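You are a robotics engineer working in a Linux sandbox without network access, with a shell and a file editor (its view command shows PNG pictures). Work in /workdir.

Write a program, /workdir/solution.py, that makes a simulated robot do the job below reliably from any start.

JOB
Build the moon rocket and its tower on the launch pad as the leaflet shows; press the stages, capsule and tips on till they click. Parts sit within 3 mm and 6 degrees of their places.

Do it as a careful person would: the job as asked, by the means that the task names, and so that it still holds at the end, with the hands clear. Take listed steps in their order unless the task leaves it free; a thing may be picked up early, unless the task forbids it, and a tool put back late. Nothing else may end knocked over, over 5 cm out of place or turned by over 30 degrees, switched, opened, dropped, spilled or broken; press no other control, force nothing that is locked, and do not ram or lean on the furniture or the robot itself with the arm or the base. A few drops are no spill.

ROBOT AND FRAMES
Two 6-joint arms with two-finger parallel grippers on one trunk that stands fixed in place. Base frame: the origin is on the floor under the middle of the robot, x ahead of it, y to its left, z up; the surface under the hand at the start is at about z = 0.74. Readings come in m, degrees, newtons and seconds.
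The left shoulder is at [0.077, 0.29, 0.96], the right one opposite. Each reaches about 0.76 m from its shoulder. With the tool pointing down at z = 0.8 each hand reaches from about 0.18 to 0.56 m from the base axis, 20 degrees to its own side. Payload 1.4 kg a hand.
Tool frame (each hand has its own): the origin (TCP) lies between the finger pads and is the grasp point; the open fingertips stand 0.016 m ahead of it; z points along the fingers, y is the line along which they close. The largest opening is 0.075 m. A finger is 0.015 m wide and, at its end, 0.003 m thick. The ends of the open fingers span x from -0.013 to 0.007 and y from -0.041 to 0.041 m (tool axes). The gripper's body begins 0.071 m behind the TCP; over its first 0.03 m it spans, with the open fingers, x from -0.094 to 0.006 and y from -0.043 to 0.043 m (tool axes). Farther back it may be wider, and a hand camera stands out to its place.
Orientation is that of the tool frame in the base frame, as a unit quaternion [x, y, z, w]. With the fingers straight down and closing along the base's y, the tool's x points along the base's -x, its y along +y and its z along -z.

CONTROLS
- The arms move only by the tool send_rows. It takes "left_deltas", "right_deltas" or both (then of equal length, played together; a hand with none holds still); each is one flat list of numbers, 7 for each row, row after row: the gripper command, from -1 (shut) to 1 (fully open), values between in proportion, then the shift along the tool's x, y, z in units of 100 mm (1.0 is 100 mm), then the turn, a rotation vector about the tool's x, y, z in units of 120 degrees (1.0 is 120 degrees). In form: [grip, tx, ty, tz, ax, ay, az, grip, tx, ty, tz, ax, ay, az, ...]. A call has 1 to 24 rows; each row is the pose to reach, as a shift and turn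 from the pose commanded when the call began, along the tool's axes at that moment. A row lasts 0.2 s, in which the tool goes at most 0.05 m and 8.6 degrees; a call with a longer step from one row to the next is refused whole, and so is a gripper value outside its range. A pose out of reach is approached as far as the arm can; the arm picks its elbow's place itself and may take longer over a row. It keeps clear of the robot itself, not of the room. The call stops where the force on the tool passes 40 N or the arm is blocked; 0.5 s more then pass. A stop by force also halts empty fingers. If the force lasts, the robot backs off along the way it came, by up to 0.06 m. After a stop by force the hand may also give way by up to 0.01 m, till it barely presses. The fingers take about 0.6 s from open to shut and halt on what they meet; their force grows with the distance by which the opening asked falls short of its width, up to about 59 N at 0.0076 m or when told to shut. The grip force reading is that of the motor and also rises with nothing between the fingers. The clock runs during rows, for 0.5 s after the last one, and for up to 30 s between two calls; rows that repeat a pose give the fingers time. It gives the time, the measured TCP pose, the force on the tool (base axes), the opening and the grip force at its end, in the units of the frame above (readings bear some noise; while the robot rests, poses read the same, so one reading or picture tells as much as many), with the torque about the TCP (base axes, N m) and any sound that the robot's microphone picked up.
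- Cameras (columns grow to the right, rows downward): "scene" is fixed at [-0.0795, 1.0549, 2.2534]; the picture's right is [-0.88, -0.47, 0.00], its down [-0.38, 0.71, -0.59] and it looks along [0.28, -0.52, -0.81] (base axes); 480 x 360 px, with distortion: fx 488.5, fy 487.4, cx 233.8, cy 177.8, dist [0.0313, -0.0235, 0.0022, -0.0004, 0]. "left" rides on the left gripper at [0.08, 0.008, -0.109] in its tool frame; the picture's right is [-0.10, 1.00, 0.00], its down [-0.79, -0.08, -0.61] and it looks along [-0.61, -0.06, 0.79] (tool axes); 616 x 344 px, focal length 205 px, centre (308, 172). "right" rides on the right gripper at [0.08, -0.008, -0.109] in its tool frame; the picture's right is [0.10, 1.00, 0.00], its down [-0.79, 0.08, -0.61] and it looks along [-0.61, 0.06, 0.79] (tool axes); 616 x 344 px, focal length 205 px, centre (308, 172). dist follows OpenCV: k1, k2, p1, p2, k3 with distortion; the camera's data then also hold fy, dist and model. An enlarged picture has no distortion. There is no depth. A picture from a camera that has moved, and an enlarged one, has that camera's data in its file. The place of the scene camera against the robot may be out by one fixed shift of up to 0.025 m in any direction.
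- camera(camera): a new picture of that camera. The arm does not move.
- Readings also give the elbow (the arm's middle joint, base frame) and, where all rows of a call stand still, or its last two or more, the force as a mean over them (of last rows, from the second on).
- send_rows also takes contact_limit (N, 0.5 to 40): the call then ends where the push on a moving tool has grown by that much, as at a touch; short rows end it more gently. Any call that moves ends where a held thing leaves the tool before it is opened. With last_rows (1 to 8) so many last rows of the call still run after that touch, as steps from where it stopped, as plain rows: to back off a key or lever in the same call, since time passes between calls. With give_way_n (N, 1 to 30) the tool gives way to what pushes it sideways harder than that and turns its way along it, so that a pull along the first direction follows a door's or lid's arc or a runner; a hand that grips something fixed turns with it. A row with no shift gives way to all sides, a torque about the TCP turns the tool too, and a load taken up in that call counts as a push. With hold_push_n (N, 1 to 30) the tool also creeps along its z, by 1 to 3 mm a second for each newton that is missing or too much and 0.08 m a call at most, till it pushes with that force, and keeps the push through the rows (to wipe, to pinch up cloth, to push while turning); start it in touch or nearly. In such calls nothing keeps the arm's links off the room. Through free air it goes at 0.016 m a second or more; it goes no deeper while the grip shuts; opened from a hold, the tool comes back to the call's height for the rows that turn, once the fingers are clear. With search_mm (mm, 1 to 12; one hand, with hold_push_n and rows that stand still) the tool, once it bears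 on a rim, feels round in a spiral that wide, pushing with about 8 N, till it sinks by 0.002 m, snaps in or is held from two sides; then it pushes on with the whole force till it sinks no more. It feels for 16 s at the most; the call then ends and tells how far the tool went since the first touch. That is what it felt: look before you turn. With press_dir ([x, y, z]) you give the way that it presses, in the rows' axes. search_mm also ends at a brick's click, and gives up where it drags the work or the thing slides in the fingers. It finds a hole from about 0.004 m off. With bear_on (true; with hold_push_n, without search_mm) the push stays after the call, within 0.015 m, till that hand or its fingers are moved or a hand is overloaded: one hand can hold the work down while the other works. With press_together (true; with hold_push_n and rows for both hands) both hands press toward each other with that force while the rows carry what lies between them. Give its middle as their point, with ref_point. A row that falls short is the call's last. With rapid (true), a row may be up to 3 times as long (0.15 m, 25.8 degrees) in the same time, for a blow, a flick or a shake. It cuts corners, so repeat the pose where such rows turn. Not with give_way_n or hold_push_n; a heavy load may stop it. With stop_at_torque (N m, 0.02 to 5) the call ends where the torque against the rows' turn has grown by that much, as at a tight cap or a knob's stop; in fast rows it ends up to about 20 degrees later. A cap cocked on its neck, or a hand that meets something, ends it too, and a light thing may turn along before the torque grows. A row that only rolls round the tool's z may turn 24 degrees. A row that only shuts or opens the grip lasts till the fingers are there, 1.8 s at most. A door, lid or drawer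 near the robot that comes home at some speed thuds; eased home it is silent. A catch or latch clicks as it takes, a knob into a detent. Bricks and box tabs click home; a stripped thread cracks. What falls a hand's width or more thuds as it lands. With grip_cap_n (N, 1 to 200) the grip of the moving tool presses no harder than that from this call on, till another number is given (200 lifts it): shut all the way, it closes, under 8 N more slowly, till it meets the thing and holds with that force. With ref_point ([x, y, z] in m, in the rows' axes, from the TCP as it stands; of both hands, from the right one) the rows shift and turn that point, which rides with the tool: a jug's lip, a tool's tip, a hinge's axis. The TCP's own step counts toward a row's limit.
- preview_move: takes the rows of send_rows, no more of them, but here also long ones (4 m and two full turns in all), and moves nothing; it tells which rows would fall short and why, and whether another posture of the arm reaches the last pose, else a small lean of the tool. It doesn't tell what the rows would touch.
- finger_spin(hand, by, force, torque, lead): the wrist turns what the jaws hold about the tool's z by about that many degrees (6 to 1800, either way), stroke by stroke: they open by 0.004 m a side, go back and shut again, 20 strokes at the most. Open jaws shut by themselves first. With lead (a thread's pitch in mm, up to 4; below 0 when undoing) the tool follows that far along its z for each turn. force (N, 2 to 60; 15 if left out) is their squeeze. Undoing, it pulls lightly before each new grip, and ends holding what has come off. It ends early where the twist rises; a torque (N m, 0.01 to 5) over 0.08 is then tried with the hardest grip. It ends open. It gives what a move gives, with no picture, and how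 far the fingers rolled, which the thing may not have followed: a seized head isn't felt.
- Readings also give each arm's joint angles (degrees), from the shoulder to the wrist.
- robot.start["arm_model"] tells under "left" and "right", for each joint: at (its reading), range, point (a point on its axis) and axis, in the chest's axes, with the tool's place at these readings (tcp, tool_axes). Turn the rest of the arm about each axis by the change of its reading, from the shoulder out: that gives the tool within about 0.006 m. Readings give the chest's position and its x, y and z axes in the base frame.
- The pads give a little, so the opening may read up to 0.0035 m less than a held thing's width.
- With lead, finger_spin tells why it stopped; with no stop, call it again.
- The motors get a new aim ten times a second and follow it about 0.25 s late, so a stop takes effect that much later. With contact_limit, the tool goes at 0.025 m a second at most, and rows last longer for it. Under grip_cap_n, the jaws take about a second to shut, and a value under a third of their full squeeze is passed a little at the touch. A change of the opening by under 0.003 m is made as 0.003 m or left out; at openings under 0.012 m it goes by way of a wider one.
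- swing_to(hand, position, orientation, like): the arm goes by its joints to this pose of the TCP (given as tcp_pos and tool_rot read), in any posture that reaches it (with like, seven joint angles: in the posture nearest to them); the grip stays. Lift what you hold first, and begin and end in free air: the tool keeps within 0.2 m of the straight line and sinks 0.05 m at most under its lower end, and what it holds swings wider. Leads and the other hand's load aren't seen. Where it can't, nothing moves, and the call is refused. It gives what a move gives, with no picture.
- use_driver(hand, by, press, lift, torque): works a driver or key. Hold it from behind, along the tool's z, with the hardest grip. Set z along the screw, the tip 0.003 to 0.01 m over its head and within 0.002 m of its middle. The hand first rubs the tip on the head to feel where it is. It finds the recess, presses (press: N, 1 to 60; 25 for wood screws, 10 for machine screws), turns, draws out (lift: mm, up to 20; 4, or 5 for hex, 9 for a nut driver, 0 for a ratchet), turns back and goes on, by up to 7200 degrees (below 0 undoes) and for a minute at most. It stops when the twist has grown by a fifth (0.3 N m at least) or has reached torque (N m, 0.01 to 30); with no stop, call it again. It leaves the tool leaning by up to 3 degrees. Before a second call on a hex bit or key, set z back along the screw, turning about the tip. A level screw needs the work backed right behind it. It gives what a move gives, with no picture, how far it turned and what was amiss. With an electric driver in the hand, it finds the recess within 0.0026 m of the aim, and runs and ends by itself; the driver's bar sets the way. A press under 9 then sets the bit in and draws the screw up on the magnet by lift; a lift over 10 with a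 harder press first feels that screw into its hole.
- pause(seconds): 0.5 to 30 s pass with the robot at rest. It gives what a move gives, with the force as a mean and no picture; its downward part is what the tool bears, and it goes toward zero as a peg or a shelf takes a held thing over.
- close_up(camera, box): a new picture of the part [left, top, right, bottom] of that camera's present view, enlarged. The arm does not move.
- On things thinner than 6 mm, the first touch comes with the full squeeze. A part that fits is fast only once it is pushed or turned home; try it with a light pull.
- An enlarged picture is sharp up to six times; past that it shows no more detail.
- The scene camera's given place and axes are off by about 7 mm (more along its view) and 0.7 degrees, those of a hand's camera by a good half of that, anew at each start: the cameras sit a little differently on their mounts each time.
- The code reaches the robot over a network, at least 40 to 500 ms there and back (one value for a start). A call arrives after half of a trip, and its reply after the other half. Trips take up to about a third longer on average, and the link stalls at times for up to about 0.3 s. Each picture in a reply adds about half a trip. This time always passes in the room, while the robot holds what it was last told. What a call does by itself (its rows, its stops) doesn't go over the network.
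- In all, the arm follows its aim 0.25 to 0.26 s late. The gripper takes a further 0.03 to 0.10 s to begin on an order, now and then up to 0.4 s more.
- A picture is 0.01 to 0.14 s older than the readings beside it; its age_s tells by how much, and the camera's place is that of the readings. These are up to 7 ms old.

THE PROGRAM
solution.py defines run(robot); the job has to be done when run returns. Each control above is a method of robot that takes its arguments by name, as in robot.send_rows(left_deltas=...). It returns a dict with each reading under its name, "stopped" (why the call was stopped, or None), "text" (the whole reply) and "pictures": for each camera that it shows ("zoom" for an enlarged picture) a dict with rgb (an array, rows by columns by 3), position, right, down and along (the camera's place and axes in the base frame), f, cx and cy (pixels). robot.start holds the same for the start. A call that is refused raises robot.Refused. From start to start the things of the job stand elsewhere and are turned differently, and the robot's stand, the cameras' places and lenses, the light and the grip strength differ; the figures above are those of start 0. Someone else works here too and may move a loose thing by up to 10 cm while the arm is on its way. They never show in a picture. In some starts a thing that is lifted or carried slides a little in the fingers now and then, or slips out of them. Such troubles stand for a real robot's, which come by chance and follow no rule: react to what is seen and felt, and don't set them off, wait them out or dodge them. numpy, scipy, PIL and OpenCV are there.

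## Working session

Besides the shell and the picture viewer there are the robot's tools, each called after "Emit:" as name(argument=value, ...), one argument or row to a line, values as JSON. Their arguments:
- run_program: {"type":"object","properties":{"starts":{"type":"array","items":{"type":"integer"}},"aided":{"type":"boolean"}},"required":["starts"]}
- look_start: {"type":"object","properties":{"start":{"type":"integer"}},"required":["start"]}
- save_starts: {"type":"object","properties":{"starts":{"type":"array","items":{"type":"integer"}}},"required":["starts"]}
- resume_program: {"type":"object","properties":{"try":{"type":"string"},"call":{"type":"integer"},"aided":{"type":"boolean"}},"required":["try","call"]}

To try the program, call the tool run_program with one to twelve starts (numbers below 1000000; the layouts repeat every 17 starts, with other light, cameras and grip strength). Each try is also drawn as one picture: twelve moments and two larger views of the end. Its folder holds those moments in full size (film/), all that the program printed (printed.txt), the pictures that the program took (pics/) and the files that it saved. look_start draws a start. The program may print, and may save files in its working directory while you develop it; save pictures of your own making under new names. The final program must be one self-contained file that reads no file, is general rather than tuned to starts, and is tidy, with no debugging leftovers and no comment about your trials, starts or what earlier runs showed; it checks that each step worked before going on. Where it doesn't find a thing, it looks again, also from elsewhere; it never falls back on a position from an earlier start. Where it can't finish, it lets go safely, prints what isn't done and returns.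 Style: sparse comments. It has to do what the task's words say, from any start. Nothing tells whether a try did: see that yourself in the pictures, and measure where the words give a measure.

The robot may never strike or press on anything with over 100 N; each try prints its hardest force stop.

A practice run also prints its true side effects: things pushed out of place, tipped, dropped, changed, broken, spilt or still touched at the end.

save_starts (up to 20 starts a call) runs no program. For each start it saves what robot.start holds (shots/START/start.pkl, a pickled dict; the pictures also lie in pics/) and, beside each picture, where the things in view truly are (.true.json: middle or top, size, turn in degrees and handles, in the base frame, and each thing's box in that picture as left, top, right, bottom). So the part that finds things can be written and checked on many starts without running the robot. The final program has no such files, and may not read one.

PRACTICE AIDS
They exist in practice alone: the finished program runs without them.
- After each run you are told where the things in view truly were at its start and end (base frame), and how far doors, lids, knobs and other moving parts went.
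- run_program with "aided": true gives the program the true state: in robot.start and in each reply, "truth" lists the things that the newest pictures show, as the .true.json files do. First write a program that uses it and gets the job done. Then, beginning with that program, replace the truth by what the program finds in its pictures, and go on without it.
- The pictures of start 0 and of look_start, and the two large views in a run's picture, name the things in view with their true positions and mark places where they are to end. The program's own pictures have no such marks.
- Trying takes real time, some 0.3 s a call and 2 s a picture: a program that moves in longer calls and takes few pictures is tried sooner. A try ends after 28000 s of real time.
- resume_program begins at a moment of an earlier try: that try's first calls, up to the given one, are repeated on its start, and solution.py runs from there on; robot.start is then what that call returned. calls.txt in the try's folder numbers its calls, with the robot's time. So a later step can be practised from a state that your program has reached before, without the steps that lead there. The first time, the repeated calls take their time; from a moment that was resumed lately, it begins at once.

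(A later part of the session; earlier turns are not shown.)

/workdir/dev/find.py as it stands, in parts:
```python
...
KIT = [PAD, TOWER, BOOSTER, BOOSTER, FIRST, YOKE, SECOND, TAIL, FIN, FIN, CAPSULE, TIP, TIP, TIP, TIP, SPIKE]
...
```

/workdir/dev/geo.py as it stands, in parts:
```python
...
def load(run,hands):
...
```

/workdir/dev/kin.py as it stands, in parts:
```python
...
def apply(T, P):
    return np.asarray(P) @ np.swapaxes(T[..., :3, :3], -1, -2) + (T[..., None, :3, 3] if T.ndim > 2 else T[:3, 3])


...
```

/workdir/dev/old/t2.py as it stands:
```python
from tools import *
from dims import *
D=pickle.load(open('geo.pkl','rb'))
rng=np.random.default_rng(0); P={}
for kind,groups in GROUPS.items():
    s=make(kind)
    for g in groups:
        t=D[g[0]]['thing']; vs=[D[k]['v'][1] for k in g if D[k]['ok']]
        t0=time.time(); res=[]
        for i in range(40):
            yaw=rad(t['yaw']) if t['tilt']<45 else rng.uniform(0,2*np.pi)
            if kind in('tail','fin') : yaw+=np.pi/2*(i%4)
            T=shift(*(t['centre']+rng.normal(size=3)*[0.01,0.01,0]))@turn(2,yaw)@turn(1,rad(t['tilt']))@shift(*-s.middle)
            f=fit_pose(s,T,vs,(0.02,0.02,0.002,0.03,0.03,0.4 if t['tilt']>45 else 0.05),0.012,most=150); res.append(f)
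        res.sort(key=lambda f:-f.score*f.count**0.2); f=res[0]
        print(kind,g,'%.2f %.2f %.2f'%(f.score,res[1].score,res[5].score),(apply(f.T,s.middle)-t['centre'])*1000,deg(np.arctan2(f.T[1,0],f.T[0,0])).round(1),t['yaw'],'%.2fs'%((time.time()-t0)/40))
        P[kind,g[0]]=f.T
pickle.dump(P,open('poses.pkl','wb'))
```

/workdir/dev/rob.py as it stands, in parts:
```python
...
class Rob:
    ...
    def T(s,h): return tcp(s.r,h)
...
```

```bash
cd /workdir/dev; cat arm.py room.py; cat ../solution.py
```

```text
from parts import *

STIFFNESS = np.array([80.0, 80, 80, 10.5, 10.5, 10.5])
DRAG = rad([[-0.2, -0.85, -0.3, -0.35, -0.35, -0.4], [0.2, 0.5, 0.25, 0.35, 0.35, 0.4]])
OPEN = 0.075
WIDTH, HEIGHT, FOCAL = 616, 344, 205


class Arm:
    """One arm, driven in joint space; q is where the joints are, aim where they are told to be."""

    def __init__(self, robot, hand):
        self.robot, self.hand = robot, hand
        self.cal, self.eye = Calibration(hand), MOUNT[hand]
        self.q = read_joints(robot.start, hand)
        self.aim, self.play = self.q.copy(), np.zeros(6)
        self.opening, self.width = OPEN, robot.start[hand + '_width']
        self.force, self.clicks, self.stopped = np.zeros(3), 0, None
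        self.held, self.hold = None, None

    def tool(self, q=None):
        """The true pose of the TCP, now or at the given joint readings."""
        return (self.cal.camera(self.q, self.play) if q is None else self.cal.camera(q)) @ inv(self.eye)

    def joints(self, T):
        """Joint readings that bring the TCP to the true pose T."""
        q = ik(self.hand, inv(self.cal.base()) @ T @ (self.eye @ inv(self.cal.mount())))
        return q - self.cal.bend(q - self.cal.bend(q))

    def take(self, reply, path=()):
        for q in (*path, read_joints(reply, self.hand)):
            self.play = np.clip(self.play + (q - self.q) / PLAY, -1, 1)
            self.q = q
        self.width = reply[self.hand + '_width']
        self.force = np.array(reply.get(self.hand + '_mean force', reply[self.hand + '_contact_force']))
        self.clicks += 'click' in reply['text'].lower()
        self.stopped = reply['stopped']

    def send(self, aims, opening=None, **options):
        """One row for each set of joint angles. False if the robot stopped on the way."""
        self.opening = self.opening if opening is None else float(np.clip(opening, 0, OPEN))
        aims = np.clip(aims, Q_MIN, Q_MAX)
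        for chunk in np.array_split(aims, (len(aims) + 23) // 24):
            D = inv(fk(self.hand, self.aim)) @ fk(self.hand, chunk)
            rows = np.c_[np.full(len(D), 2 * self.opening / OPEN - 1), D[:, :3, 3] / 0.1, deg(logr(D[:, :3, :3])) / 120]
            reply = self.robot.send_rows(**{self.hand + '_deltas': rows.ravel().tolist()}, **options)
            far = np.abs(chunk[-1] - self.aim).max() > rad(4) and norm(reply[self.hand + '_contact_force']) < 5
            self.take(reply, chunk[:-1] + read_joints(reply, self.hand) - chunk[-1] if far and not reply['stopped'] else ())
            self.aim = self.q.copy() if self.stopped else chunk[-1]
            if self.stopped:
                return False
        return True

    def follow(self, path, speed=0.04, opening=None, **options):
        """Along a polyline of joint angles, at so many m a row, easing in and out and allowing for friction."""
        nodes = np.vstack([self.q, path])
        dense = np.vstack([nodes[:1]] + [np.linspace(a, b, 13)[1:] for a, b in zip(nodes, nodes[1:])])
        T = fk(self.hand, dense)
        step = inv(T[:-1]) @ T[1:]
        length = np.maximum(norm(step[:, :3, 3], axis=1), norm(logr(step[:, :3, :3]), axis=1) * 0.04 / rad(7))
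        along = np.r_[0, np.cumsum(length + 1e-9)]
        count = int(np.ceil(along[-1] / speed + 2))
        k = np.arange(count)
        pace = np.minimum(1, np.minimum((k + 0.7) / 2, (count - k - 0.5) / 2.5))
        at = np.cumsum(pace) / pace.sum() * along[-1]
        qs = np.stack([np.interp(at, along, column) for column in dense.T], 1)
        lead, aims = self.aim - self.q, []
        for a, b in zip(np.vstack([self.q, qs]), qs):
            wanted = np.where(b > a, DRAG[1], DRAG[0])
            lead = lead + (wanted - lead) * np.minimum(1, np.abs(b - a) / rad(0.05))
            aims.append(b + lead)
        return self.send(self.spaced(aims), opening, **options)

    def spaced(self, aims):
        """The same aims, with rows put in where a step would be too long."""
        out = [self.aim]
        for aim in aims:
            step = gap(fk(self.hand, out[-1]), fk(self.hand, aim))
            n = int(max(norm(step[:3]) / 0.047, norm(step[3:]) / rad(8.1)) + 1)
            out += list(np.linspace(out[-1], aim, n + 1)[1:])
        return np.array(out[1:])

    def line(self, T, speed=0.02, opening=None, **options):
        A = self.tool()
        step = gap(A, T)
        count = int(norm(step[:3]) / 0.015) + 1
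        path = self.joints(np.array([moved(A, step * k / count) for k in range(1, count + 1)]))
        return not np.isnan(path).any() and self.follow(path + self.slack(path[-1]), speed, opening, **options)

    def slack(self, q):
        """What a joint has to go beyond q for its link to get there."""
        return -self.cal.p[24:30] * np.sign(q - self.q)

    def grip(self, opening, rows=2):
        return self.send([self.aim] * rows, opening)

    def picture(self, centre=(WIDTH / 2, HEIGHT / 2), zoom=1.0):
        if zoom < 1.05:
            picture = self.robot.camera(camera=self.hand)['pictures'][self.hand]
        else:
            half = np.array([WIDTH, HEIGHT]) / zoom / 2
            centre = np.clip(centre, half, (WIDTH, HEIGHT) - half)
            picture = self.robot.close_up(camera=self.hand, box=[*(centre - half).tolist(), *(centre + half).tolist()])['pictures']['zoom']
        view = View(picture, self.cal.camera(self.q, self.play))
        view.near = [(gripper_shape(self.width), view.T @ inv(self.eye), -0.0015)]
        return view

    def pixels(self, P, C=None):
        P = apply(inv(self.cal.camera(self.q, self.play) if C is None else C), P)
        return P[..., :2] / np.maximum(P[..., 2:], 0.01) * FOCAL + (WIDTH / 2, HEIGHT / 2)

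    def look(self, P, margin=8, most=6.0):
        """The most enlarged picture that holds the points."""
        uv = np.clip(self.pixels(P), 0, (WIDTH, HEIGHT))
        low, high = uv.min(0) - margin, uv.max(0) + margin
        return self.picture((low + high) / 2, min(most, *((WIDTH, HEIGHT) / (high - low))))
from parts import *

MAT_SIZE = np.array([0.32, 0.8])
MAT = Shape().box(0, 320, 0, 800, -8, 0).done()
CARD = Shape().box(0, 1, -210, 210, 0, 297).done()
LEAFLET = Shape().prism([(0, -6), (272, 138), (272, 156), (0, 260)], 1, -214, 214, False).done()
WALL = Shape().box(0, 1200, -100, 0, -100, 800, False).done()
NONE, GROUND, GREY, DARK, RED, GOLD = range(6)


def lattice(low, high, step, z=0.0):
    x, y = np.meshgrid(np.arange(low[0], high[0], step), np.arange(low[1], high[1], step), indexing='ij')
    return np.stack([x, y, np.full(x.shape, z)], -1)


def clear_of_fingers(view):
    image = np.ones((view.h, view.w), np.uint8)
    for shape, T, _ in view.near:
        view.paint(image, shape, T, 0, max(3, int(view.f / 100)))
    return image


def cloth_mask(view, rim=0):
    red, blue = np.moveaxis(chroma(view.rgb) - view.cast, -1, 0)
    mask = cv2.morphologyEx(np.uint8((blue - red > 0.55) & (blue > 0.15)), cv2.MORPH_OPEN, np.ones((7, 7)))
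    if mask.any():
        cv2.fillConvexPoly(mask, cv2.convexHull(cv2.findNonZero(cv2.dilate(mask, np.ones((2 * rim + 1,) * 2)))), 1)
    return mask


def mat_corner(views):
    """The mat's near right corner, to the nearest grid line."""
    P = lattice((0.1, -0.6), (0.9, 0.8), 0.005, MAT_Z)
    votes = sum(v.sample((2 * green_mask(v.rgb) - 1) * clear_of_fingers(v), P) for v in views)
    total = cv2.integral(np.tanh(votes / 2))
    i, j = np.rint(MAT_SIZE / 0.005).astype(int)
    boxes = total[i:, j:] - total[:-i, j:] - total[i:, :-j] + total[:-i, :-j]
    corner = P[np.unravel_index(np.argmax(boxes), boxes.shape)]
    fit = fit_pose(MAT, shift(*corner), views, (0.01, 0.01) + (1e-5,) * 4, 0.012)
    return np.round(fit.T[:2, 3], 2)


class Room:
    """The mat, the table under it and the leaflet behind it."""

    def __init__(self, corner):
        self.low, self.high = corner, corner + MAT_SIZE
        self.table = corner - (0.06, 0.29), self.high + (0.3, 0.2)
        self.leaflet = []
        self.fixtures = [(MAT_PEGS, shift(*corner, MAT_Z)), (WALL, shift(0, corner[1] - 0.325, TABLE_Z))]

    def inset(self, P, box=None):
        low, high = box or (self.low, self.high)
        return np.minimum(P[..., :2] - low, high - P[..., :2]).min(-1)

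    def floor(self, P, margin=0.0):
        return np.where(self.inset(P) > -margin, MAT_Z, TABLE_Z)

    def labels(self, view, known=()):
        """For each pixel: bare ground, the colour of what hides it, or nothing to go by."""
        small = view.on_plane(np.moveaxis(np.mgrid[1.5:view.h:4, 1.5:view.w:4][::-1], 0, -1), MAT_Z)
        mat, table = (cv2.resize(self.inset(small, box).clip(-1, 1), (view.w, view.h)) for box in (None, self.table))
        free = clear_of_fingers(view) * (table > 0)
        for shape, T in (*self.leaflet, *known):
            view.paint(free, shape, T, 0, 2)
        light = cv2.GaussianBlur(view.rgb, (0, 0), 1.2).max(2)
        red, blue = np.moveaxis(chroma(view.rgb) - view.cast * (light[..., None] < 245), -1, 0)
        free[cloth_mask(view, 7) > 0] = 0
        green = (red < -0.19) & (mat > -0.006)
        wood = blue[(free > 0) & (mat < -0.01)]
        pale = min(np.percentile(wood, 60), -0.2) if len(wood) > 2000 else -0.36
        wood = (blue < np.where(light < 245, 0.6 * pale - 0.025, -0.1)) & (red > -0.06) & (mat < 0.006)
        levels = [np.percentile(light[m], 60) if m.sum() > 1000 else usual for m, usual in ((green & (free > 0), 110), (wood & (free > 0), 190))]
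        dark = light < np.where(mat > 0, 0.5 * levels[0], 0.42 * levels[1])
        out = np.select([(red > 0.5) & (light > 35), (blue < -0.68) & (light > 35), dark, green | wood], [RED, GOLD, DARK, GROUND], GREY)
        return (out * free).astype(np.uint8)

    def find_leaflet(self, views):
        """It stands where no picture shows the table; it leans back from the front edge of that patch."""
        P = lattice((self.high[0] - 0.03, self.low[1] - 0.15), self.high + (0.22, 0), 0.004, TABLE_Z)
        seen = np.array([v.sample(self.labels(v), P) for v in views])
        covered = (seen > GROUND).sum(0) > 3 * (seen == GROUND).sum(0)
        covered = cv2.morphologyEx(covered.astype(np.uint8), cv2.MORPH_CLOSE, np.ones((3, 3)))
        count, parts, stats, _ = cv2.connectedComponentsWithStats(cv2.morphologyEx(covered, cv2.MORPH_OPEN, np.ones((5, 25))))
        if count < 2:
            return
        patch = parts == 1 + np.argmax(stats[1:, cv2.CC_STAT_AREA])
        columns = np.nonzero(patch.any(0))[0]
        x, y = P[patch.argmax(0)[columns], columns, :2].T
        slope, base = theilslopes(x, y, method='joint')[:2]
        y = y[np.abs(x - base - slope * y) < 0.012]
        middle = (y.min() + y.max()) / 2
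        lean = shift(z=0.007) @ turn(1, rad(29))
        T = shift(base + slope * middle - 0.009, middle, TABLE_Z) @ turn(2, -np.arctan(slope)) @ lean
        self.leaflet = [(LEAFLET, fit_pose(CARD, T, views, (0.006, 0.02, 1e-5, 1e-5, 1e-5, 0.03), 0.02).T @ inv(lean))]

    def find_cloth(self, views):
        P = lattice((self.low[0], self.high[1]), self.high + 0.3, 0.01, TABLE_Z + 0.015)
        seen = np.array([v.sample((1 + cloth_mask(v)) * clear_of_fingers(v), P) for v in views])
        patch = P[(seen == 2).sum(0) > 0.4 * (seen > 0).sum(0) + 0.5, :2] / MM
        if len(patch) > 20:
            pile = Shape().solid([(*p + rim, z) for p in patch for rim in square(0, 0, 10) for z in (0, 40)])
            self.fixtures.append((pile.done(), shift(z=TABLE_Z)))


def colour_cast(views):
    """How far the camera shows the mat off its usual colour."""
    return np.median(np.vstack([chroma(v.rgb)[green_mask(v.rgb)][::20] for v in views]), 0) - (-0.31, -0.16)
import sys,pickle
sys.path.insert(0,'/workdir/dev')
from arm import *
SURVEY={'left':[[15, 0, 100, 70, -10, 35],[-40, 20, 80, 80, -30, 105],[25, 30, 65, 80, -10, 100],[20, 30, 60, 80, 0, -40], [30, 25, 80, 75, 35, -100], [-20, -15, 110, 55, 0, -80]],
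 'right':[[10, 5, 95, 75, -15, 10], [5, -5, 115, 60, -35, 100], [45, -5, 115, 20, 10, 100], [15, 20, 75, 80, 10, -30], [35, 30, 70, 80, 25, -95],[5, 25, 75, 70, 5, -80]]}
PARK={'left':rad([50,-20,115,50,0,0]),'right':rad([-12,-25,120,55,0,0])}
def run(robot):
    A={h:Arm(robot,h) for h in BASE}; log=[]
    A['right'].follow([PARK['right']])
    for h,a in A.items():
        for q in SURVEY[h]:
            a.follow([rad(q)])
            vs=[a.picture((u,v),2.2) for v in (78,200) for u in (173,443)]
            for v in vs: v.near=[]
            log.append(dict(h=h,q=a.q,play=a.play,aim=a.aim,width=a.width,views=vs,stop=a.stopped))
        a.follow([PARK[h]])
    pickle.dump(log,open('log.pkl','wb'))
```

```bash
cd /workdir/dev; cat find.py; cat tools.py t2.py t4.py t5.py
```

```text
from room import *

LEVELS = np.array([3, 12, 24, 42, 75, 115]) * MM
CELL = 0.003
AGREES = {GREY: np.float32([0, -0.8, 1, 0.7, 0.2, 0.2]), DARK: np.float32([0, -0.7, 0.8, 1, 0.2, 0.2]),
          RED: np.float32([0, -1, 0.2, 0.2, 1, 0.3]), GOLD: np.float32([0, -1, 0.1, 0.1, 0.1, 1])}


class Kind:
    """A sort of part. fold: how many turns about its axis look alike (0: all); tilts: how it can rest."""

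    def __init__(self, name, shape, colour, fold, tilts):
        self.name, self.shape, self.colour, self.fold = name, shape.done(), colour, fold
        self.need = 0.28 + 0.3 * np.exp(-shape.radius / 0.03)
        self.rests = []
        for tilt in tilts:
            T = turn(1, rad(tilt)) @ shift(*-shape.middle)
            self.rests.append(shift(z=-apply(T, shape.points)[:, 2].min()) @ T)
        P = lattice((-shape.radius - 0.01,) * 2, (shape.radius + 0.01,) * 2, 0.002)
        P = np.concatenate([P.reshape(-1, 3) + EZ * z for z in LEVELS])
        rng = np.random.default_rng(0)
        self.patterns = []
        for rest in self.rests:
            d = shape.distance(apply(inv(rest), P))
            column = d.reshape(len(LEVELS), -1)
            above = np.minimum.accumulate(column[::-1])[::-1].ravel()
            self.patterns.append([rng.permutation(P[m])[:70] for m in (d < -0.0005, (above > 0.003) & (d < 0.007))])
        P = rng.uniform(shape.low, shape.high, (4000, 3))
        self.core = P[shape.distance(P) < -0.001][:200]

    def yaws(self, rest):
        upright = rest[2, 2] > 0.99
        span = 2 * np.pi / (self.fold if upright and self.fold else 1)
        step = min(0.35, 0.007 / self.shape.radius)
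        return np.zeros(1) if upright and not self.fold else np.linspace(0, span, int(span / step) + 1, endpoint=False)


PAD = Kind('launch pad', pad_shape(), GREY, 1, [0])
TOWER = Kind('launch tower', tower_shape(), RED, 4, [0, 90])
BOOSTER = Kind('booster pair', booster_shape(), GREY, 2, [0, 90])
FIRST = Kind('first stage', first_shape(), GREY, 0, [0, 90])
YOKE = Kind('yoke', yoke_shape(), GREY, 2, [0])
SECOND = Kind('second stage', second_shape(), GREY, 0, [0, 98, 112])
TAIL = Kind('tail unit', tail_shape(), DARK, 2, [0, 90])
FIN = Kind('fin', fin_shape(), RED, 1, [0])
CAPSULE = Kind('capsule', capsule_shape(), GOLD, 0, [0, 122])
TIP = Kind('booster tip', tip_shape(), RED, 0, [0, 101])
SPIKE = Kind('spike', spike_shape(), DARK, 0, [0, 90])
KIT = [PAD, TOWER, BOOSTER, BOOSTER, FIRST, YOKE, SECOND, TAIL, FIN, FIN, CAPSULE, TIP, TIP, TIP, TIP, SPIKE]


def views_of(P, views, count=4):
    """The pictures that show most of the points largest, from so many camera places."""
    ranked = []
    for v in views:
        seen = v.sample(np.ones((v.h, v.w), bool), P)
        for shape, T, _ in v.near if seen.any() else ():
            seen &= ~shape.hides(apply(inv(T), P), apply(inv(T), v.T[:3, 3]))
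        ranked.append((seen.mean() * v.f / norm(P.mean(0) - v.T[:3, 3]), seen, v))
    ranked.sort(key=lambda r: -r[0])
    shown, out = {}, []
    for size, seen, v in ranked:
        place = tuple(np.round(v.T[:3, 3], 3))
        if size > 0.2 * ranked[0][0] and (seen & ~shown.get(place, np.False_)).mean() > 0.2 and (place in shown or len(shown) < count):
            shown[place] = seen | shown.get(place, False)
            out.append(v)
    return out


class EdgeMap:
    """Edge strength by direction round a point, at about a millimetre a pixel."""

    def __init__(self, view, point, radius):
        self.view, self.centre, self.half = view, view.project(point), int(radius / MM * 1.2) + 4
        self.zoom = view.f * MM / max(0.03, (point - view.T[:3, 3]) @ view.T[:3, 2])
        M = np.c_[np.eye(2) * self.zoom, self.centre - self.half * self.zoom]
        image = cv2.warpAffine(view.blurred(max(1, 1.2 * self.zoom)), M, (2 * self.half + 1,) * 2,
                               flags=cv2.INTER_LINEAR | cv2.WARP_INVERSE_MAP, borderMode=cv2.BORDER_REPLICATE)
        grad = np.stack(np.gradient(np.log(image + 18), axis=(0, 1))[::-1], -1)
        grad = grad * 2 - 1.2 * grad.mean(2, keepdims=True)
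        z = ((grad[..., 0] + 1j * grad[..., 1]) ** 2).mean(2)
        power = np.abs(z) / (np.abs(z) + 0.05 ** 2)
        self.maps = []
        for k in range(8):
            m = cv2.dilate(np.float32(power * np.maximum(0, np.cos(np.angle(z) - k * np.pi / 4)) ** 2), np.ones((2, 2)))
            self.maps.append(cv2.GaussianBlur(m, (0, 0), 0.8) - 0.6 * cv2.blur(m, (15, 15)))
        self.maps = np.array(self.maps)

    def match(self, shape, T, steps, others):
        """Summed edge strength under the outline for each shift of the pose, and the number of points."""
        P, D = visible_outline(shape, T, self.view, others, 50)
        W, middle = apply(T, P), apply(T, shape.middle)
        uv = self.view.project(W)
        along = self.view.project(W + 1e-4 * D @ T[:3, :3].T) - uv
        k = np.rint(np.arctan2(along[:, 0], -along[:, 1]) / (np.pi / 8)).astype(int) % 8
        at = (uv - self.centre + (self.view.project(middle + steps) - self.view.project(middle))[:, None]) / self.zoom
        u, v = np.moveaxis(np.rint(at + self.half).astype(int).clip(0, 2 * self.half), -1, 0)
        return self.maps[k, v, u].sum(1), len(P)


def slide(shape, poses, views, steps, others=()):
    """Each pose at the shift that lays it best on the edges, best first."""
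    middles = np.array([apply(T, shape.middle) for T in poses])
    radius = shape.radius + norm(steps, axis=1).max() + norm(middles - middles.mean(0), axis=1).max()
    maps, out = [EdgeMap(v, middles.mean(0), radius) for v in views], []
    for T in poses:
        sums, counts = zip(*[m.match(shape, T, steps, others) for m in maps])
        score = sum(sums) / (sum(counts) + 20)
        out.append((score.max(), shift(*steps[np.argmax(score)]) @ T))
    return [T for _, T in sorted(out, key=lambda o: -o[0])]


def overlap(kind, T, others):
    return max([(shape.distance(apply(inv(To) @ T, kind.core)) < -0.001).mean() for shape, To in others] + [0])


class Search:
    """Finds parts in a patch of the table: colours voted into cells propose poses, and edges settle them."""

    def __init__(self, room, views, low, high, known=()):
        self.room, self.views, self.known = room, views, list(known)
        self.ground = lattice(np.maximum(low, room.table[0]), np.minimum(high, room.high + (0.13, 0.2)), CELL)
        self.ground[..., 2] = room.floor(self.ground)

    def screens(self):
        return [(shape, T, -0.0012) for shape, T in self.known]

    def vote(self):
        self.labels = {id(v): self.room.labels(v, self.known) for v in self.views}
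        self.votes = np.zeros((6, len(LEVELS)) + self.ground.shape[:2], np.float32)
        cells = np.ones(self.ground.shape[:2], bool)
        for level, z in enumerate(LEVELS):
            seen = np.array([v.sample(self.labels[id(v)], self.ground[cells] + EZ * z) for v in self.views])
            self.votes[:, level, cells] = [(seen == label).sum(0) for label in range(6)]
            if level == 0:
                cells = cv2.dilate(np.uint8(self.votes[2:, 0].sum(0) > self.votes[GROUND, 0]), np.ones((9, 9))) > 0
                self.votes[GROUND, 1:, ~cells] = 1

    def proposals(self, kind, count):
        seen, ground = self.votes[1:].sum(0), self.votes[GROUND] + 0.3 * self.votes[DARK]
        inside = (np.tensordot(AGREES[kind.colour], self.votes, 1) + 0.1) / (seen + 0.6)
        outside = (np.minimum(seen, 1.5 * ground) + 0.3) / (seen + 0.6)
        likely = cv2.dilate(np.uint8(inside[:2].max(0) > 0.35), np.ones((11, 11) if kind.shape.holes else (3, 3))) > 0
        for shape, T in self.known:
            near = likely & (norm(self.ground - apply(T, shape.middle), axis=-1) < shape.radius + 0.02)
            likely[near] = shape.distance(apply(inv(T), self.ground[near] + EZ * 0.01)) > 0.004
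        rim = int(kind.shape.radius / CELL) + 6
        maps = [np.pad(m, ((0, 0), (rim, rim), (rim, rim)), constant_values=c) for m, c in ((inside, 0), (outside, 0.6))]
        i, j = np.nonzero(likely)
        flat, found = np.ravel_multi_index((0 * i, i + rim, j + rim), maps[0].shape), []
        for rest, pattern in zip(kind.rests, kind.patterns):
            for yaw in kind.yaws(rest):
                cells, score = np.arange(len(flat)), 0
                for values, P, weight in zip(maps, pattern, (1, 0.8)):
                    u, v = np.rint(apply(turn(2, yaw), P)[:, :2] / CELL).astype(int).T
                    steps = (np.searchsorted(LEVELS, P[:, 2]) * values.shape[1] + u) * values.shape[2] + v
                    mean = values.ravel()[flat[cells, None] + steps].mean(1)
                    cells, score = cells[mean > 0.1], (score + weight * mean)[mean > 0.1]
                found += [(score[k], self.ground[i[cells[k]], j[cells[k]]], yaw, rest) for k in np.argsort(-score)[:150]]
        found.sort(key=lambda f: -f[0])
        places, alive, spots = np.array([f[1] for f in found]), np.ones(len(found), bool), []
        while alive.any() and len(spots) < count:
            apart = norm(places - places[np.argmax(alive)], axis=1)
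            poses = {}
            for _, at, yaw, rest in (found[k] for k in np.nonzero(apart < 0.008 + 0.3 * kind.shape.radius)[0]):
                poses.setdefault((id(rest), yaw), (at, yaw, rest))
            alive &= apart > 0.01 + 0.3 * kind.shape.radius
            spots.append([shift(*at) @ turn(2, yaw) @ rest for k, (at, yaw, rest) in enumerate(poses.values()) if k < 20 or yaw == 0])
        return spots

    def judge(self, kind, T, views):
        fit = fit_pose(kind.shape, T, views, (0.004, 0.004, 0.003, 0.12, 0.12, 0.2), 0.005, self.screens(), 200)
        seen = np.concatenate([v.sample(self.labels[id(v)], apply(fit.T, kind.core)) for v in views])
        colour = AGREES[kind.colour][seen].clip(0).sum() / max((seen != NONE).sum(), 30)
        middle, lowest = apply(fit.T, kind.shape.middle), apply(fit.T, kind.shape.points)[:, 2].min()
        sound = TABLE_Z - 0.005 < lowest < self.room.floor(middle, 0.03) + 0.006 and overlap(kind, fit.T, self.known) < 0.1
        fit.margin = fit.score * min(1, colour / 0.55) * min(1, fit.count / 60) * sound - kind.need
        return fit

    def astride(self, kind, T):
        """The pose on the other level and tipped over the mat's edge, where that is near."""
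        middle = apply(T, kind.shape.middle)
        if abs(self.room.inset(middle)) > 0.8 * kind.shape.radius or kind is PAD:
            return []
        out = unit([self.room.inset(middle - 1e-4 * e) - self.room.inset(middle) for e in np.eye(3)])
        foot = np.r_[middle[:2], self.room.floor(middle)]
        tipped = [pose(rotv(np.cross(EZ, out) * k * 0.004 / kind.shape.radius), (*foot[:2], TABLE_Z + 0.005)) for k in (1.5, 3)]
        return [P @ shift(*-foot) @ T for P in (*tipped, shift(*foot[:2], MAT_Z + TABLE_Z - foot[2]))]

    def settle(self, kind, poses):
        views = views_of(apply(poses[0], kind.core[:60]), self.views)
        if not views:
            return None
        steps = lattice((-0.009,) * 2, (0.01,) * 2, 0.0015).reshape(-1, 3)
        poses = slide(kind.shape, poses, views, steps, self.screens())
        poses = poses[:3] + list({round(T[2, 2], 2): T for T in poses[:2:-1]}.values())
        poses = slide(kind.shape, poses + [P for T in poses for P in self.astride(kind, T)], views, steps, self.screens())
        best = max((self.judge(kind, T, views) for T in poses[:3]), key=lambda f: f.margin)
        return max(best, self.judge(kind, best.T, views), key=lambda f: f.margin)

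    def find(self, kinds):
        """Poses for as many of the kinds as can be found; the surest are taken first."""
        missing, found = list(kinds), []
        for sure, enough, count in ((0.2, 0.2, 2), (0.2, 0.15, 5), (0.15, 0, 10)):
            if missing:
                self.vote()
            for kind in dict.fromkeys(missing):
                fits = []
                for poses in self.proposals(kind, count + 2 * (missing.count(kind) - 1)):
                    if kind in missing and overlap(kind, poses[0], self.known) < 0.3:
                        fits += filter(None, [self.settle(kind, poses)])
                        self.accept(kind, fits, sure, missing, found)
                self.accept(kind, fits, enough, missing, found)
        return found

    def accept(self, kind, fits, margin, missing, found):
        for fit in sorted(fits, key=lambda f: -f.margin):
            if kind in missing and fit.margin > margin and overlap(kind, fit.T, self.known) < 0.1:
                missing.remove(kind)
                found.append((kind, fit))
                self.known.append((kind.shape, fit.T))
from vis import *
import pickle,time,sys
sys.path.insert(0,'/workdir')
from mont import mont
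np.set_printoptions(precision=2,suppress=True,linewidth=170)
def ortho(v,x0,x1,y0,y1,z,res):
    X,Y=np.meshgrid(np.arange(x1,x0,-res),np.arange(y1,y0,-res),indexing='ij')
    uv=v.project(np.stack([X,Y,X*0+z],-1)).astype(np.float32)
    return cv2.remap(v.rgb,uv[...,0],uv[...,1],cv2.INTER_CUBIC)[:,:,::-1].copy()
def gridlines(im,x0,x1,y0,y1,res,step=0.1):
    for x in np.arange(np.ceil(x0/step)*step,x1,step):
        r=int(round((x1-x)/res)); cv2.line(im,(0,r),(im.shape[1],r),(255,0,255),1); cv2.putText(im,'%.2f'%x,(2,r-2),0,0.4,(255,0,0),1)
    for y in np.arange(np.ceil(y0/step)*step,y1,step):
        c=int(round((y1-y)/res)); cv2.line(im,(c,0),(c,im.shape[0]),(255,0,255),1); cv2.putText(im,'%.2f'%y,(c+2,12),0,0.4,(255,0,0),1)
    return im
def plane_view(v,F,u0,u1,w0,w1,res,step=0.01,gamma=0.7,lines=True):
    """rectify on the x-z plane of frame F: x to the right, z up"""
    U,W=np.meshgrid(np.arange(u0,u1,res),np.arange(w1,w0,-res))
    uv=v.project(apply(F,np.stack([U,U*0,W],-1))).astype(np.float32)
    im=cv2.remap(v.rgb,uv[...,0],uv[...,1],cv2.INTER_CUBIC)[:,:,::-1]
    im=np.ascontiguousarray((255*(im/255.)**gamma).astype(np.uint8)); o=im.copy()
    for x in np.arange(np.ceil(u0/step)*step,u1,step):
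        c=int(round((x-u0)/res)); cv2.line(o,(c,0),(c,im.shape[0] if lines else 8),(255,0,255),1); cv2.putText(im,'%g'%round(x*1000),(c+1,10),0,0.35,(255,0,0),1)
    for z in np.arange(np.ceil(w0/step)*step,w1,step):
        r=int(round((w1-z)/res)); cv2.line(o,(0,r),(im.shape[1] if lines else 8,r),(255,0,255),1); cv2.putText(im,'%g'%round(z*1000),(1,r-1),0,0.35,(255,0,0),1)
    return cv2.addWeighted(im,0.7,o,0.3,0)
from shapes import *
def draw(v,items,scale=1,gamma=0.8,others=()):
    im=np.ascontiguousarray((255*(v.rgb[:,:,::-1]/255.)**gamma).astype(np.uint8))
    if scale!=1: im=cv2.resize(im,None,fx=scale,fy=scale,interpolation=cv2.INTER_CUBIC)
    for k,(s,T) in enumerate(items):
        P,D=visible_outline(s,T,v,list(others)+[o for j,o in enumerate(items) if j!=k],1500)
        for p in (v.project(apply(T,P))+0.5)*scale-0.5: cv2.circle(im,(int(p[0]*16),int(p[1]*16)),10,(255,0,255),-1,cv2.LINE_AA,4)
    return im
from tools import *
from arm import *
import json,warnings,glob
for s in range(17):
    L=pickle.load(open(glob.glob(f'../runs/01[34]_start{s}/log.pkl')[0],'rb')); cals={}
    txt='';t0=time.time()
    for h in BASE:
        cal=cals[h]=Calibration(h); xs=[x for x in L if x['h']==h]
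        for rep in range(2):
          for x in xs:
            if 'G' in x: continue
            o=grid_pose(x['views'],cal.camera(x['q'],x['play']))
            txt+=' none' if o is None else ' %d'%(100*o[1])
            if o and (o[1]>0.02 or cal.seen):
                x['G']=o[0]; cal.seen.append((x['q'],x['play'],*o)); cal.fit()
        E=[]
        for x in xs:
            C=cal.camera(x['q'],x['play'])
            if 'G' in x: e=gap(C,x['G']); e[:2]=wrap(e[:2],0.01); E.append(e); C=moved(C,e)
            for v in x['views']: v.T=C
        txt+=' [%.1f %.2f] |'%(np.abs(E)[:,:3].max()*1e3,deg(np.abs(E)[:,3:].max()))
    print(s,txt,'%.1f'%(time.time()-t0))
    pickle.dump((L,cals),open(f'/tmp/sv{s}.pkl','wb'))
from tools import *
from find import *
import json,glob
NAME={'launch pad':PAD,'tail unit':TAIL,'tail fin':FIN,'short booster pair':BOOSTER,'booster yoke':YOKE,'launch tower':TOWER,'first stage':FIRST,'red booster tip':TIP,'second stage':SECOND,'crew capsule':CAPSULE,'nose spike':SPIKE}
def truth(s,R):
    th=json.load(open(f'/workdir/shots/{s%17}/pics/000_scene.true.json'))['things']
    tw=[t for t in th if t['name']=='launch tower'][0]; A=shift(*(R.low+(0.2625,0.225)))@turn(2,-rad(tw['yaw']+90))@shift(-tw['centre'][0],-tw['centre'][1])
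    return [(NAME[t['name']],apply(A,t['centre']),t) for t in th]
if __name__=='__main__':
  for s in map(int,sys.argv[1:]):
    vs,R,cals,eyes=pickle.load(open(f'/tmp/rm{s}.pkl','rb')); R.leaflet=[]; R.find_leaflet(vs); tr=truth(s,R); t0=time.time()
    S=Search(R,vs,R.table[0],R.high+(0.1,0.14)); print(s,'%.1f'%(time.time()-t0))
    for k in KIT:
        t0=time.time(); fits=S.find(k); txt=''
        for f,p in fits:
            m=apply(f.T,k.shape.middle); d=min(norm(m-c) for kk,c,t in tr if kk is k)
            txt+=' | %s%.2f %.2f p%.1f t%3d'%('*' if d<0.012 else ' ',f.score,f.colour,p,deg(np.arccos(f.T[2,2])))
        print('%-13s'%k.name,txt,'%.1fs'%(time.time()-t0))
        if fits: S.known.append((k.shape,fits[0][0].T))
from t4 import *
def check(found,tr):
    A=np.eye(4)
    for rep in range(3):
        pairs=[(apply(f.T,k.shape.middle),min([c for kk,c,t in tr if kk is k],key=lambda c:norm(apply(A,c)-apply(f.T,k.shape.middle)))) for k,f in found]
        a,b=(np.array(x) for x in zip(*pairs)); ok=norm(a-apply(A,b),axis=1)<(0.04,0.015,0.006)[rep]; a,b=a[ok],b[ok]
        za,zb=((x-x.mean(0))@[1,1j,0] for x in (a,b)); A=shift(*a.mean(0)[:2])@turn(2,np.angle((za*zb.conj()).sum()))@shift(*-b.mean(0)[:2])
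    txt=''
    for k,f in found:
        m=apply(f.T,k.shape.middle); d,t=min([(norm(apply(A,c)-m),t) for kk,c,t in tr if kk is k],key=lambda x:x[0]); dt=deg(np.arccos(f.T[2,2]))-t['tilt']
        if d>0.003 or abs(dt)>4 or f.margin<0.1: txt+=' [%s m%.2f d%.0f tilt %.0f/%d]'%(k.name,f.margin,d*1000,t['tilt']+dt,t['tilt'])
    miss=list(KIT)
    for k,f in found: miss.remove(k)
    return txt+' MISSING %s'%[k.name for k in miss]*bool(miss),A
if __name__=='__main__':
  for s in map(int,sys.argv[1:]):
    vs,R,cals,eyes=pickle.load(open(f'/tmp/rm{s}.pkl','rb')); R.leaflet=[]; R.find_leaflet(vs); tr=truth(s,R); t0=time.time()
    found=Search(R,vs,(0,-1),(1,1)).find(KIT); txt,A=check(found,tr)
    print(s,'%.0fs'%(time.time()-t0),txt,flush=True)
    pickle.dump(([(k.name,f.T) for k,f in found],R,cals,eyes),open(f'/tmp/fd{s}.pkl','wb'))
```

```bash
cd /workdir; ls; ls pics | head -30; cat dev/rob.py | head -60; python3 - <<'E'
import sys,pickle
sys.path.insert(0,'/workdir/dev')
from tools import *
from find import *
for s in range(17):
    f,R,c,e=pickle.load(open(f'/tmp/fd{s}.pkl','rb'))
    K={k.name:k for k in KIT}
    print(s,R.low,' '.join('%s(%.2f,%.2f,%d)'%(n.split()[-1][:3] if n.split()[-1]!='stage' else n[:3],*apply(T,K[n].shape.middle)[:2],deg(np.arccos(T[2,2].clip(-1,1))) if n!='launch pad' else deg(np.arctan2(T[1,0],T[0,0]))) for n,T in sorted(f,key=lambda x:x[0])))
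E
```

```text
dev
mont.py
pics
runs
shots
solution.py
start0
a.png
b.png
scenes0.png
scenes1.png
import pickle
from vis import *
np.set_printoptions(precision=2,suppress=True,linewidth=150)
DOWN=np.diag([-1.,1,-1])
class Rob:
    def __init__(s,robot):
        s.robot=robot; s.r=robot.start; s.log=[]
        s.cmd={h:tcp(s.r,h) for h in BASE}; s.grip={h:1.0 for h in BASE}
        s.X={h:inv(tcp(s.r,h))@View(s.r['pictures'][h]).T_read for h in BASE} if 'left' in s.r.get('pictures',{}) else None
        s.truth=s.r.get('truth')
    def rec(s,tag,**k):
        s.log.append(dict(tag=tag,r={a:b for a,b in s.r.items() if a not in('text','pictures')},cmd=dict(s.cmd),**k))
    def save(s): pickle.dump(s.log,open('log.pkl','wb'))
    def T(s,h): return tcp(s.r,h)
    def q(s,h): return ik(h,s.T(h))
    def swing(s,h,T):
        s.r=s.robot.swing_to(hand=h,position=[float(x) for x in T[:3,3]],orientation=[float(x) for x in Rot.from_matrix(T[:3,:3]).as_quat()],like=[float(x) for x in q_to_reading(h,ik(h,T))])
        s.cmd[h]=T
    def rows(s,h,Ts,grip=None,**kw):
        if grip is not None: s.grip[h]=grip
        for i in range(0,len(Ts),24):
            rows=[]
            for T in Ts[i:i+24]:
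                D=inv(s.cmd[h])@T
                rows+=[s.grip[h],*(D[:3,3]/0.1),*(deg(logr(D[:3,:3]))/120)]
            s.r=s.robot.send_rows(**{h+'_deltas':[float(x) for x in rows]},**kw)
            s.cmd[h]=T
            if s.r['stopped']: print('STOP',s.r['stopped']); s.cmd[h]=s.T(h); break
        return s.r
    def line(s,h,T,step=0.04,n=1,**kw):
        A=s.cmd[h]; w=logr(A[:3,:3].T@T[:3,:3]); t=T[:3,3]-A[:3,3]
        n=max(n,int(np.ceil(max(np.linalg.norm(t)/step,deg(np.linalg.norm(w))/8))))
        return s.rows(h,[pose(A[:3,:3]@rotv(w*i/n),A[:3,3]+t*i/n) for i in range(1,n+1)],**kw)
    def joints(s,h,q,**kw):
        q0=ik(h,s.cmd[h])
        for n in range(1,200):
            Ts=[fk(h,q0+(q-q0)*i/n) for i in range(n+1)]
            if all(np.linalg.norm(a[:3,3]-b[:3,3])<0.045 and np.linalg.norm(logr(a[:3,:3].T@b[:3,:3]))<rad(8.3) for a,b in zip(Ts,Ts[1:])): break
        return s.rows(h,Ts[1:],**kw)
    def pic(s,h,centre=None,zoom=1):
        if zoom==1: r=s.robot.camera(camera=h); p=r['pictures'][h]
        else:
            w,hh=(616/zoom,344/zoom) if h!='scene' else (480/zoom,360/zoom)
            W,H=(616,344) if h!='scene' else (480,360)
            u=np.clip(centre[0],w/2,W-w/2); v=np.clip(centre[1],hh/2,H-hh/2)
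            r=s.robot.close_up(camera=h,box=[float(u-w/2),float(v-hh/2),float(u+w/2),float(v+hh/2)]); p=r['pictures']['zoom']
        if 'truth' in r: s.last_truth=r['truth']
        return p
    def pix(s,h,P,C=None):
        if C is None: C=s.T(h)@s.X[h]
        c=(np.asarray(P)-C[:3,3])@C[:3,:3]
        return c[...,:2]/np.maximum(c[...,2:],1e-3)*205+[308,172]

def box_pts(x0,x1,y0,y1,z0,z1,step=0.02):
    ax=[np.linspace(a,b,max(2,int(np.ceil((b-a)/step))+1)) for a,b in((x0,x1),(y0,y1),(z0,z1))]
    return np.stack(np.meshgrid(*ax),-1).reshape(-1,3)
HULL=np.vstack([box_pts(-0.015,0.01,-0.045,0.045,0,0.016),box_pts(-0.05,0.01,-0.06,0.06,-0.04,-0.03),box_pts(-0.1,0.01,-0.085,0.085,-0.11,-0.065,0.03),box_pts(0.055,0.115,-0.04,0.04,-0.15,-0.085,0.03),box_pts(-0.09,0.0,-0.05,0.05,-0.25,-0.13,0.04)])
def free(h,T,truth,tw,m=0.025):
    P=apply(T,HULL)
    d=P[...,2]-0.748
0 [ 0.35 -0.29] pai(0.39,0.15,0) pai(0.61,0.40,0) tip(0.33,-0.31,101) tip(0.45,-0.28,99) tip(0.64,-0.13,100) tip(0.66,-0.00,101) cap(0.52,-0.13,0) fin(0.42,0.37,0) fin(0.42,0.45,1) fir(0.38,0.50,90) pad(0.57,0.17,3) tow(0.61,-0.06,0) sec(0.65,-0.20,97) spi(0.52,-0.04,89) uni(0.36,0.38,0) yok(0.37,-0.16,0)
1 [ 0.25 -0.25] pai(0.49,0.42,0) pai(0.40,0.34,0) tip(0.46,-0.11,99) tip(0.27,-0.11,99) tip(0.53,0.03,99) tip(0.53,0.13,100) cap(0.26,0.17,0) fin(0.32,0.41,0) fin(0.32,0.49,0) fir(0.40,0.46,89) pad(0.42,0.15,-89) tow(0.51,-0.03,0) sec(0.51,-0.23,96) spi(0.32,-0.08,90) uni(0.31,0.28,0) yok(0.27,0.06,0)
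2 [ 0.3 -0.3] pai(0.31,0.29,0) pai(0.59,0.47,0) tip(0.45,-0.16,101) tip(0.56,-0.17,97) tip(0.43,-0.03,97) tip(0.27,-0.05,101) cap(0.35,-0.19,1) fin(0.37,0.44,0) fin(0.37,0.36,0) fir(0.37,0.49,89) pad(0.47,0.10,-90) tow(0.56,-0.07,0) sec(0.59,0.12,96) spi(0.45,-0.08,90) uni(0.35,0.01,0) yok(0.34,-0.31,8)
3 [ 0.3 -0.3] pai(0.54,0.24,0) pai(0.32,0.49,0) tip(0.39,-0.07,100) tip(0.41,-0.15,100) tip(0.45,-0.10,99) tip(0.57,-0.29,101) cap(0.49,-0.28,0) fin(0.37,0.36,1) fin(0.37,0.44,0) fir(0.55,0.48,90) pad(0.48,0.07,170) tow(0.56,-0.07,0) sec(0.29,0.18,111) spi(0.35,-0.08,90) uni(0.31,0.29,0) yok(0.29,0.00,9)
4 [ 0.3  -0.41] pai(0.31,0.20,0) pai(0.59,0.27,0) tip(0.45,-0.22,99) tip(0.35,-0.40,100) tip(0.41,-0.41,100) tip(0.61,-0.30,99) cap(0.28,-0.41,15) fin(0.37,0.32,1) fin(0.37,0.25,1) fir(0.47,0.34,90) pad(0.40,0.01,-12) tow(0.56,-0.19,0) sec(0.58,0.01,98) spi(0.31,-0.36,89) uni(0.59,0.13,0) yok(0.31,-0.17,0)
5 [ 0.3  -0.24] pai(0.38,0.32,0) pai(0.46,0.41,0) tip(0.54,-0.26,99) tip(0.60,-0.15,101) tip(0.28,-0.19,102) tip(0.58,-0.21,99) cap(0.32,0.10,0) fin(0.37,0.50,0) fin(0.37,0.42,0) fir(0.45,0.54,90) pad(0.51,0.14,163) tow(0.56,-0.02,0) sec(0.53,-0.07,97) spi(0.33,-0.25,85) uni(0.31,0.22,0) yok(0.34,-0.01,0)
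6 [ 0.25 -0.25] pai(0.30,0.65,89) pai(0.26,0.22,0) tip(0.36,-0.02,100) tip(0.35,-0.21,99) tip(0.23,-0.09,100) tip(0.52,-0.10,99) cap(0.24,-0.06,17) fin(0.32,0.49,0) fin(0.32,0.41,0) fir(0.47,0.51,89) pad(0.47,0.13,-87) tow(0.51,-0.02,0) sec(0.31,-0.07,97) spi(0.39,-0.17,89) uni(0.24,0.54,17) yok(0.28,0.04,0)
7 [ 0.35 -0.27] pai(0.35,0.63,89) pai(0.64,0.25,0) tip(0.40,0.05,100) tip(0.42,-0.17,100) tip(0.64,-0.24,99) tip(0.61,-0.17,100) cap(0.68,-0.14,21) fin(0.42,0.39,0) fin(0.42,0.47,1) fir(0.59,0.41,90) pad(0.47,0.18,0) tow(0.61,-0.05,0) sec(0.52,-0.22,97) spi(0.40,-0.23,90) uni(0.36,0.40,0) yok(0.44,-0.08,0)
8 [ 0.3  -0.35] pai(0.57,0.42,0) pai(0.33,0.10,0) tip(0.46,-0.33,99) tip(0.42,-0.32,99) tip(0.61,-0.04,101) tip(0.27,0.00,100) cap(0.56,-0.24,1) fin(0.37,0.39,0) fin(0.37,0.31,0) fir(0.36,0.46,81) pad(0.48,0.08,-2) tow(0.56,-0.12,0) sec(0.33,-0.29,97) spi(0.52,-0.05,90) uni(0.60,0.20,0) yok(0.31,-0.10,0)
9 [ 0.3  -0.23] pai(0.43,0.34,0) pai(0.43,0.55,0) tip(0.38,-0.27,100) tip(0.34,0.10,99) tip(0.43,-0.05,100) tip(0.27,0.01,101) cap(0.61,-0.07,0) fin(0.37,0.43,0) fin(0.37,0.51,1) fir(0.56,0.53,89) pad(0.51,0.18,173) tow(0.56,-0.01,0) sec(0.50,-0.21,97) spi(0.54,-0.08,89) uni(0.31,0.19,0) yok(0.35,-0.04,0)
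10 [ 0.3 -0.3] pai(0.56,0.29,0) pai(0.59,0.40,0) tip(0.36,-0.28,100) tip(0.31,-0.06,99) tip(0.50,-0.12,99) tip(0.55,-0.29,96) cap(0.59,-0.20,0) fin(0.37,0.44,0) fin(0.37,0.36,0) fir(0.48,0.48,89) pad(0.40,0.11,-13) tow(0.56,-0.07,0) sec(0.59,0.17,96) spi(0.56,0.02,89) uni(0.29,0.40,15) yok(0.43,-0.09,0)
11 [ 0.3 -0.3] pai(0.56,0.31,0) pai(0.41,0.51,0) tip(0.33,-0.09,99) tip(0.35,-0.15,99) tip(0.45,-0.28,99) tip(0.57,-0.14,96) cap(0.44,-0.13,1) fin(0.37,0.36,1) fin(0.37,0.44,0) fir(0.50,0.48,90) pad(0.49,0.15,-91) tow(0.56,-0.07,0) sec(0.52,-0.21,97) spi(0.51,-0.09,91) uni(0.33,0.25,0) yok(0.32,0.04,0)
12 [ 0.35 -0.2 ] pai(0.62,0.47,0) pai(0.40,0.42,0) tip(0.50,-0.27,98) tip(0.50,-0.02,99) tip(0.63,-0.16,100) tip(0.63,-0.03,98) cap(0.64,0.11,0) fin(0.42,0.46,0) fin(0.42,0.53,0) fir(0.59,0.57,89) pad(0.49,0.19,-7) tow(0.61,0.02,0) sec(0.56,0.04,97) spi(0.43,-0.04,91) uni(0.33,0.14,12) yok(0.35,0.01,9)
13 [ 0.4  -0.26] pai(0.56,0.32,0) pai(0.63,0.43,0) tip(0.39,-0.18,129) tip(0.48,-0.24,100) tip(0.71,-0.15,100) tip(0.57,0.03,99) cap(0.70,0.02,0) fin(0.47,0.40,0) fin(0.47,0.48,1) fir(0.62,0.48,90) pad(0.46,0.19,-174) tow(0.66,-0.03,0) sec(0.42,-0.28,112) spi(0.69,-0.10,91) uni(0.47,0.35,0) yok(0.44,-0.08,0)
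14 [ 0.25 -0.2 ] pai(0.53,0.25,0) pai(0.54,0.48,0) tip(0.43,-0.17,99) tip(0.29,-0.07,102) tip(0.52,0.11,100) tip(0.63,-0.02,102) cap(0.31,-0.14,0) fin(0.32,0.46,0) fin(0.32,0.54,1) fir(0.42,0.51,89) pad(0.42,0.20,-89) tow(0.51,0.03,0) sec(0.46,0.33,97) spi(0.57,0.01,91) uni(0.27,0.08,0) yok(0.55,-0.16,0)
15 [ 0.3  -0.35] pai(0.55,0.55,89) pai(0.33,0.26,0) tip(0.31,-0.25,100) tip(0.51,-0.11,97) tip(0.49,-0.32,99) tip(0.61,-0.19,100) cap(0.60,-0.25,1) fin(0.37,0.39,0) fin(0.37,0.31,2) fir(0.49,0.30,89) pad(0.39,0.02,169) tow(0.56,-0.13,0) sec(0.58,0.15,97) spi(0.51,-0.36,90) uni(0.58,0.07,0) yok(0.34,-0.14,0)
16 [ 0.35 -0.35] pai(0.37,0.14,0) pai(0.64,0.39,0) tip(0.44,-0.19,100) tip(0.37,0.01,101) tip(0.40,-0.23,100) tip(0.54,-0.30,100) cap(0.56,-0.37,16) fin(0.42,0.39,0) fin(0.42,0.31,1) fir(0.49,0.31,89) pad(0.55,0.08,-142) tow(0.61,-0.12,0) sec(0.62,-0.21,97) spi(0.55,-0.24,89) uni(0.65,0.25,0) yok(0.34,-0.11,10)
```

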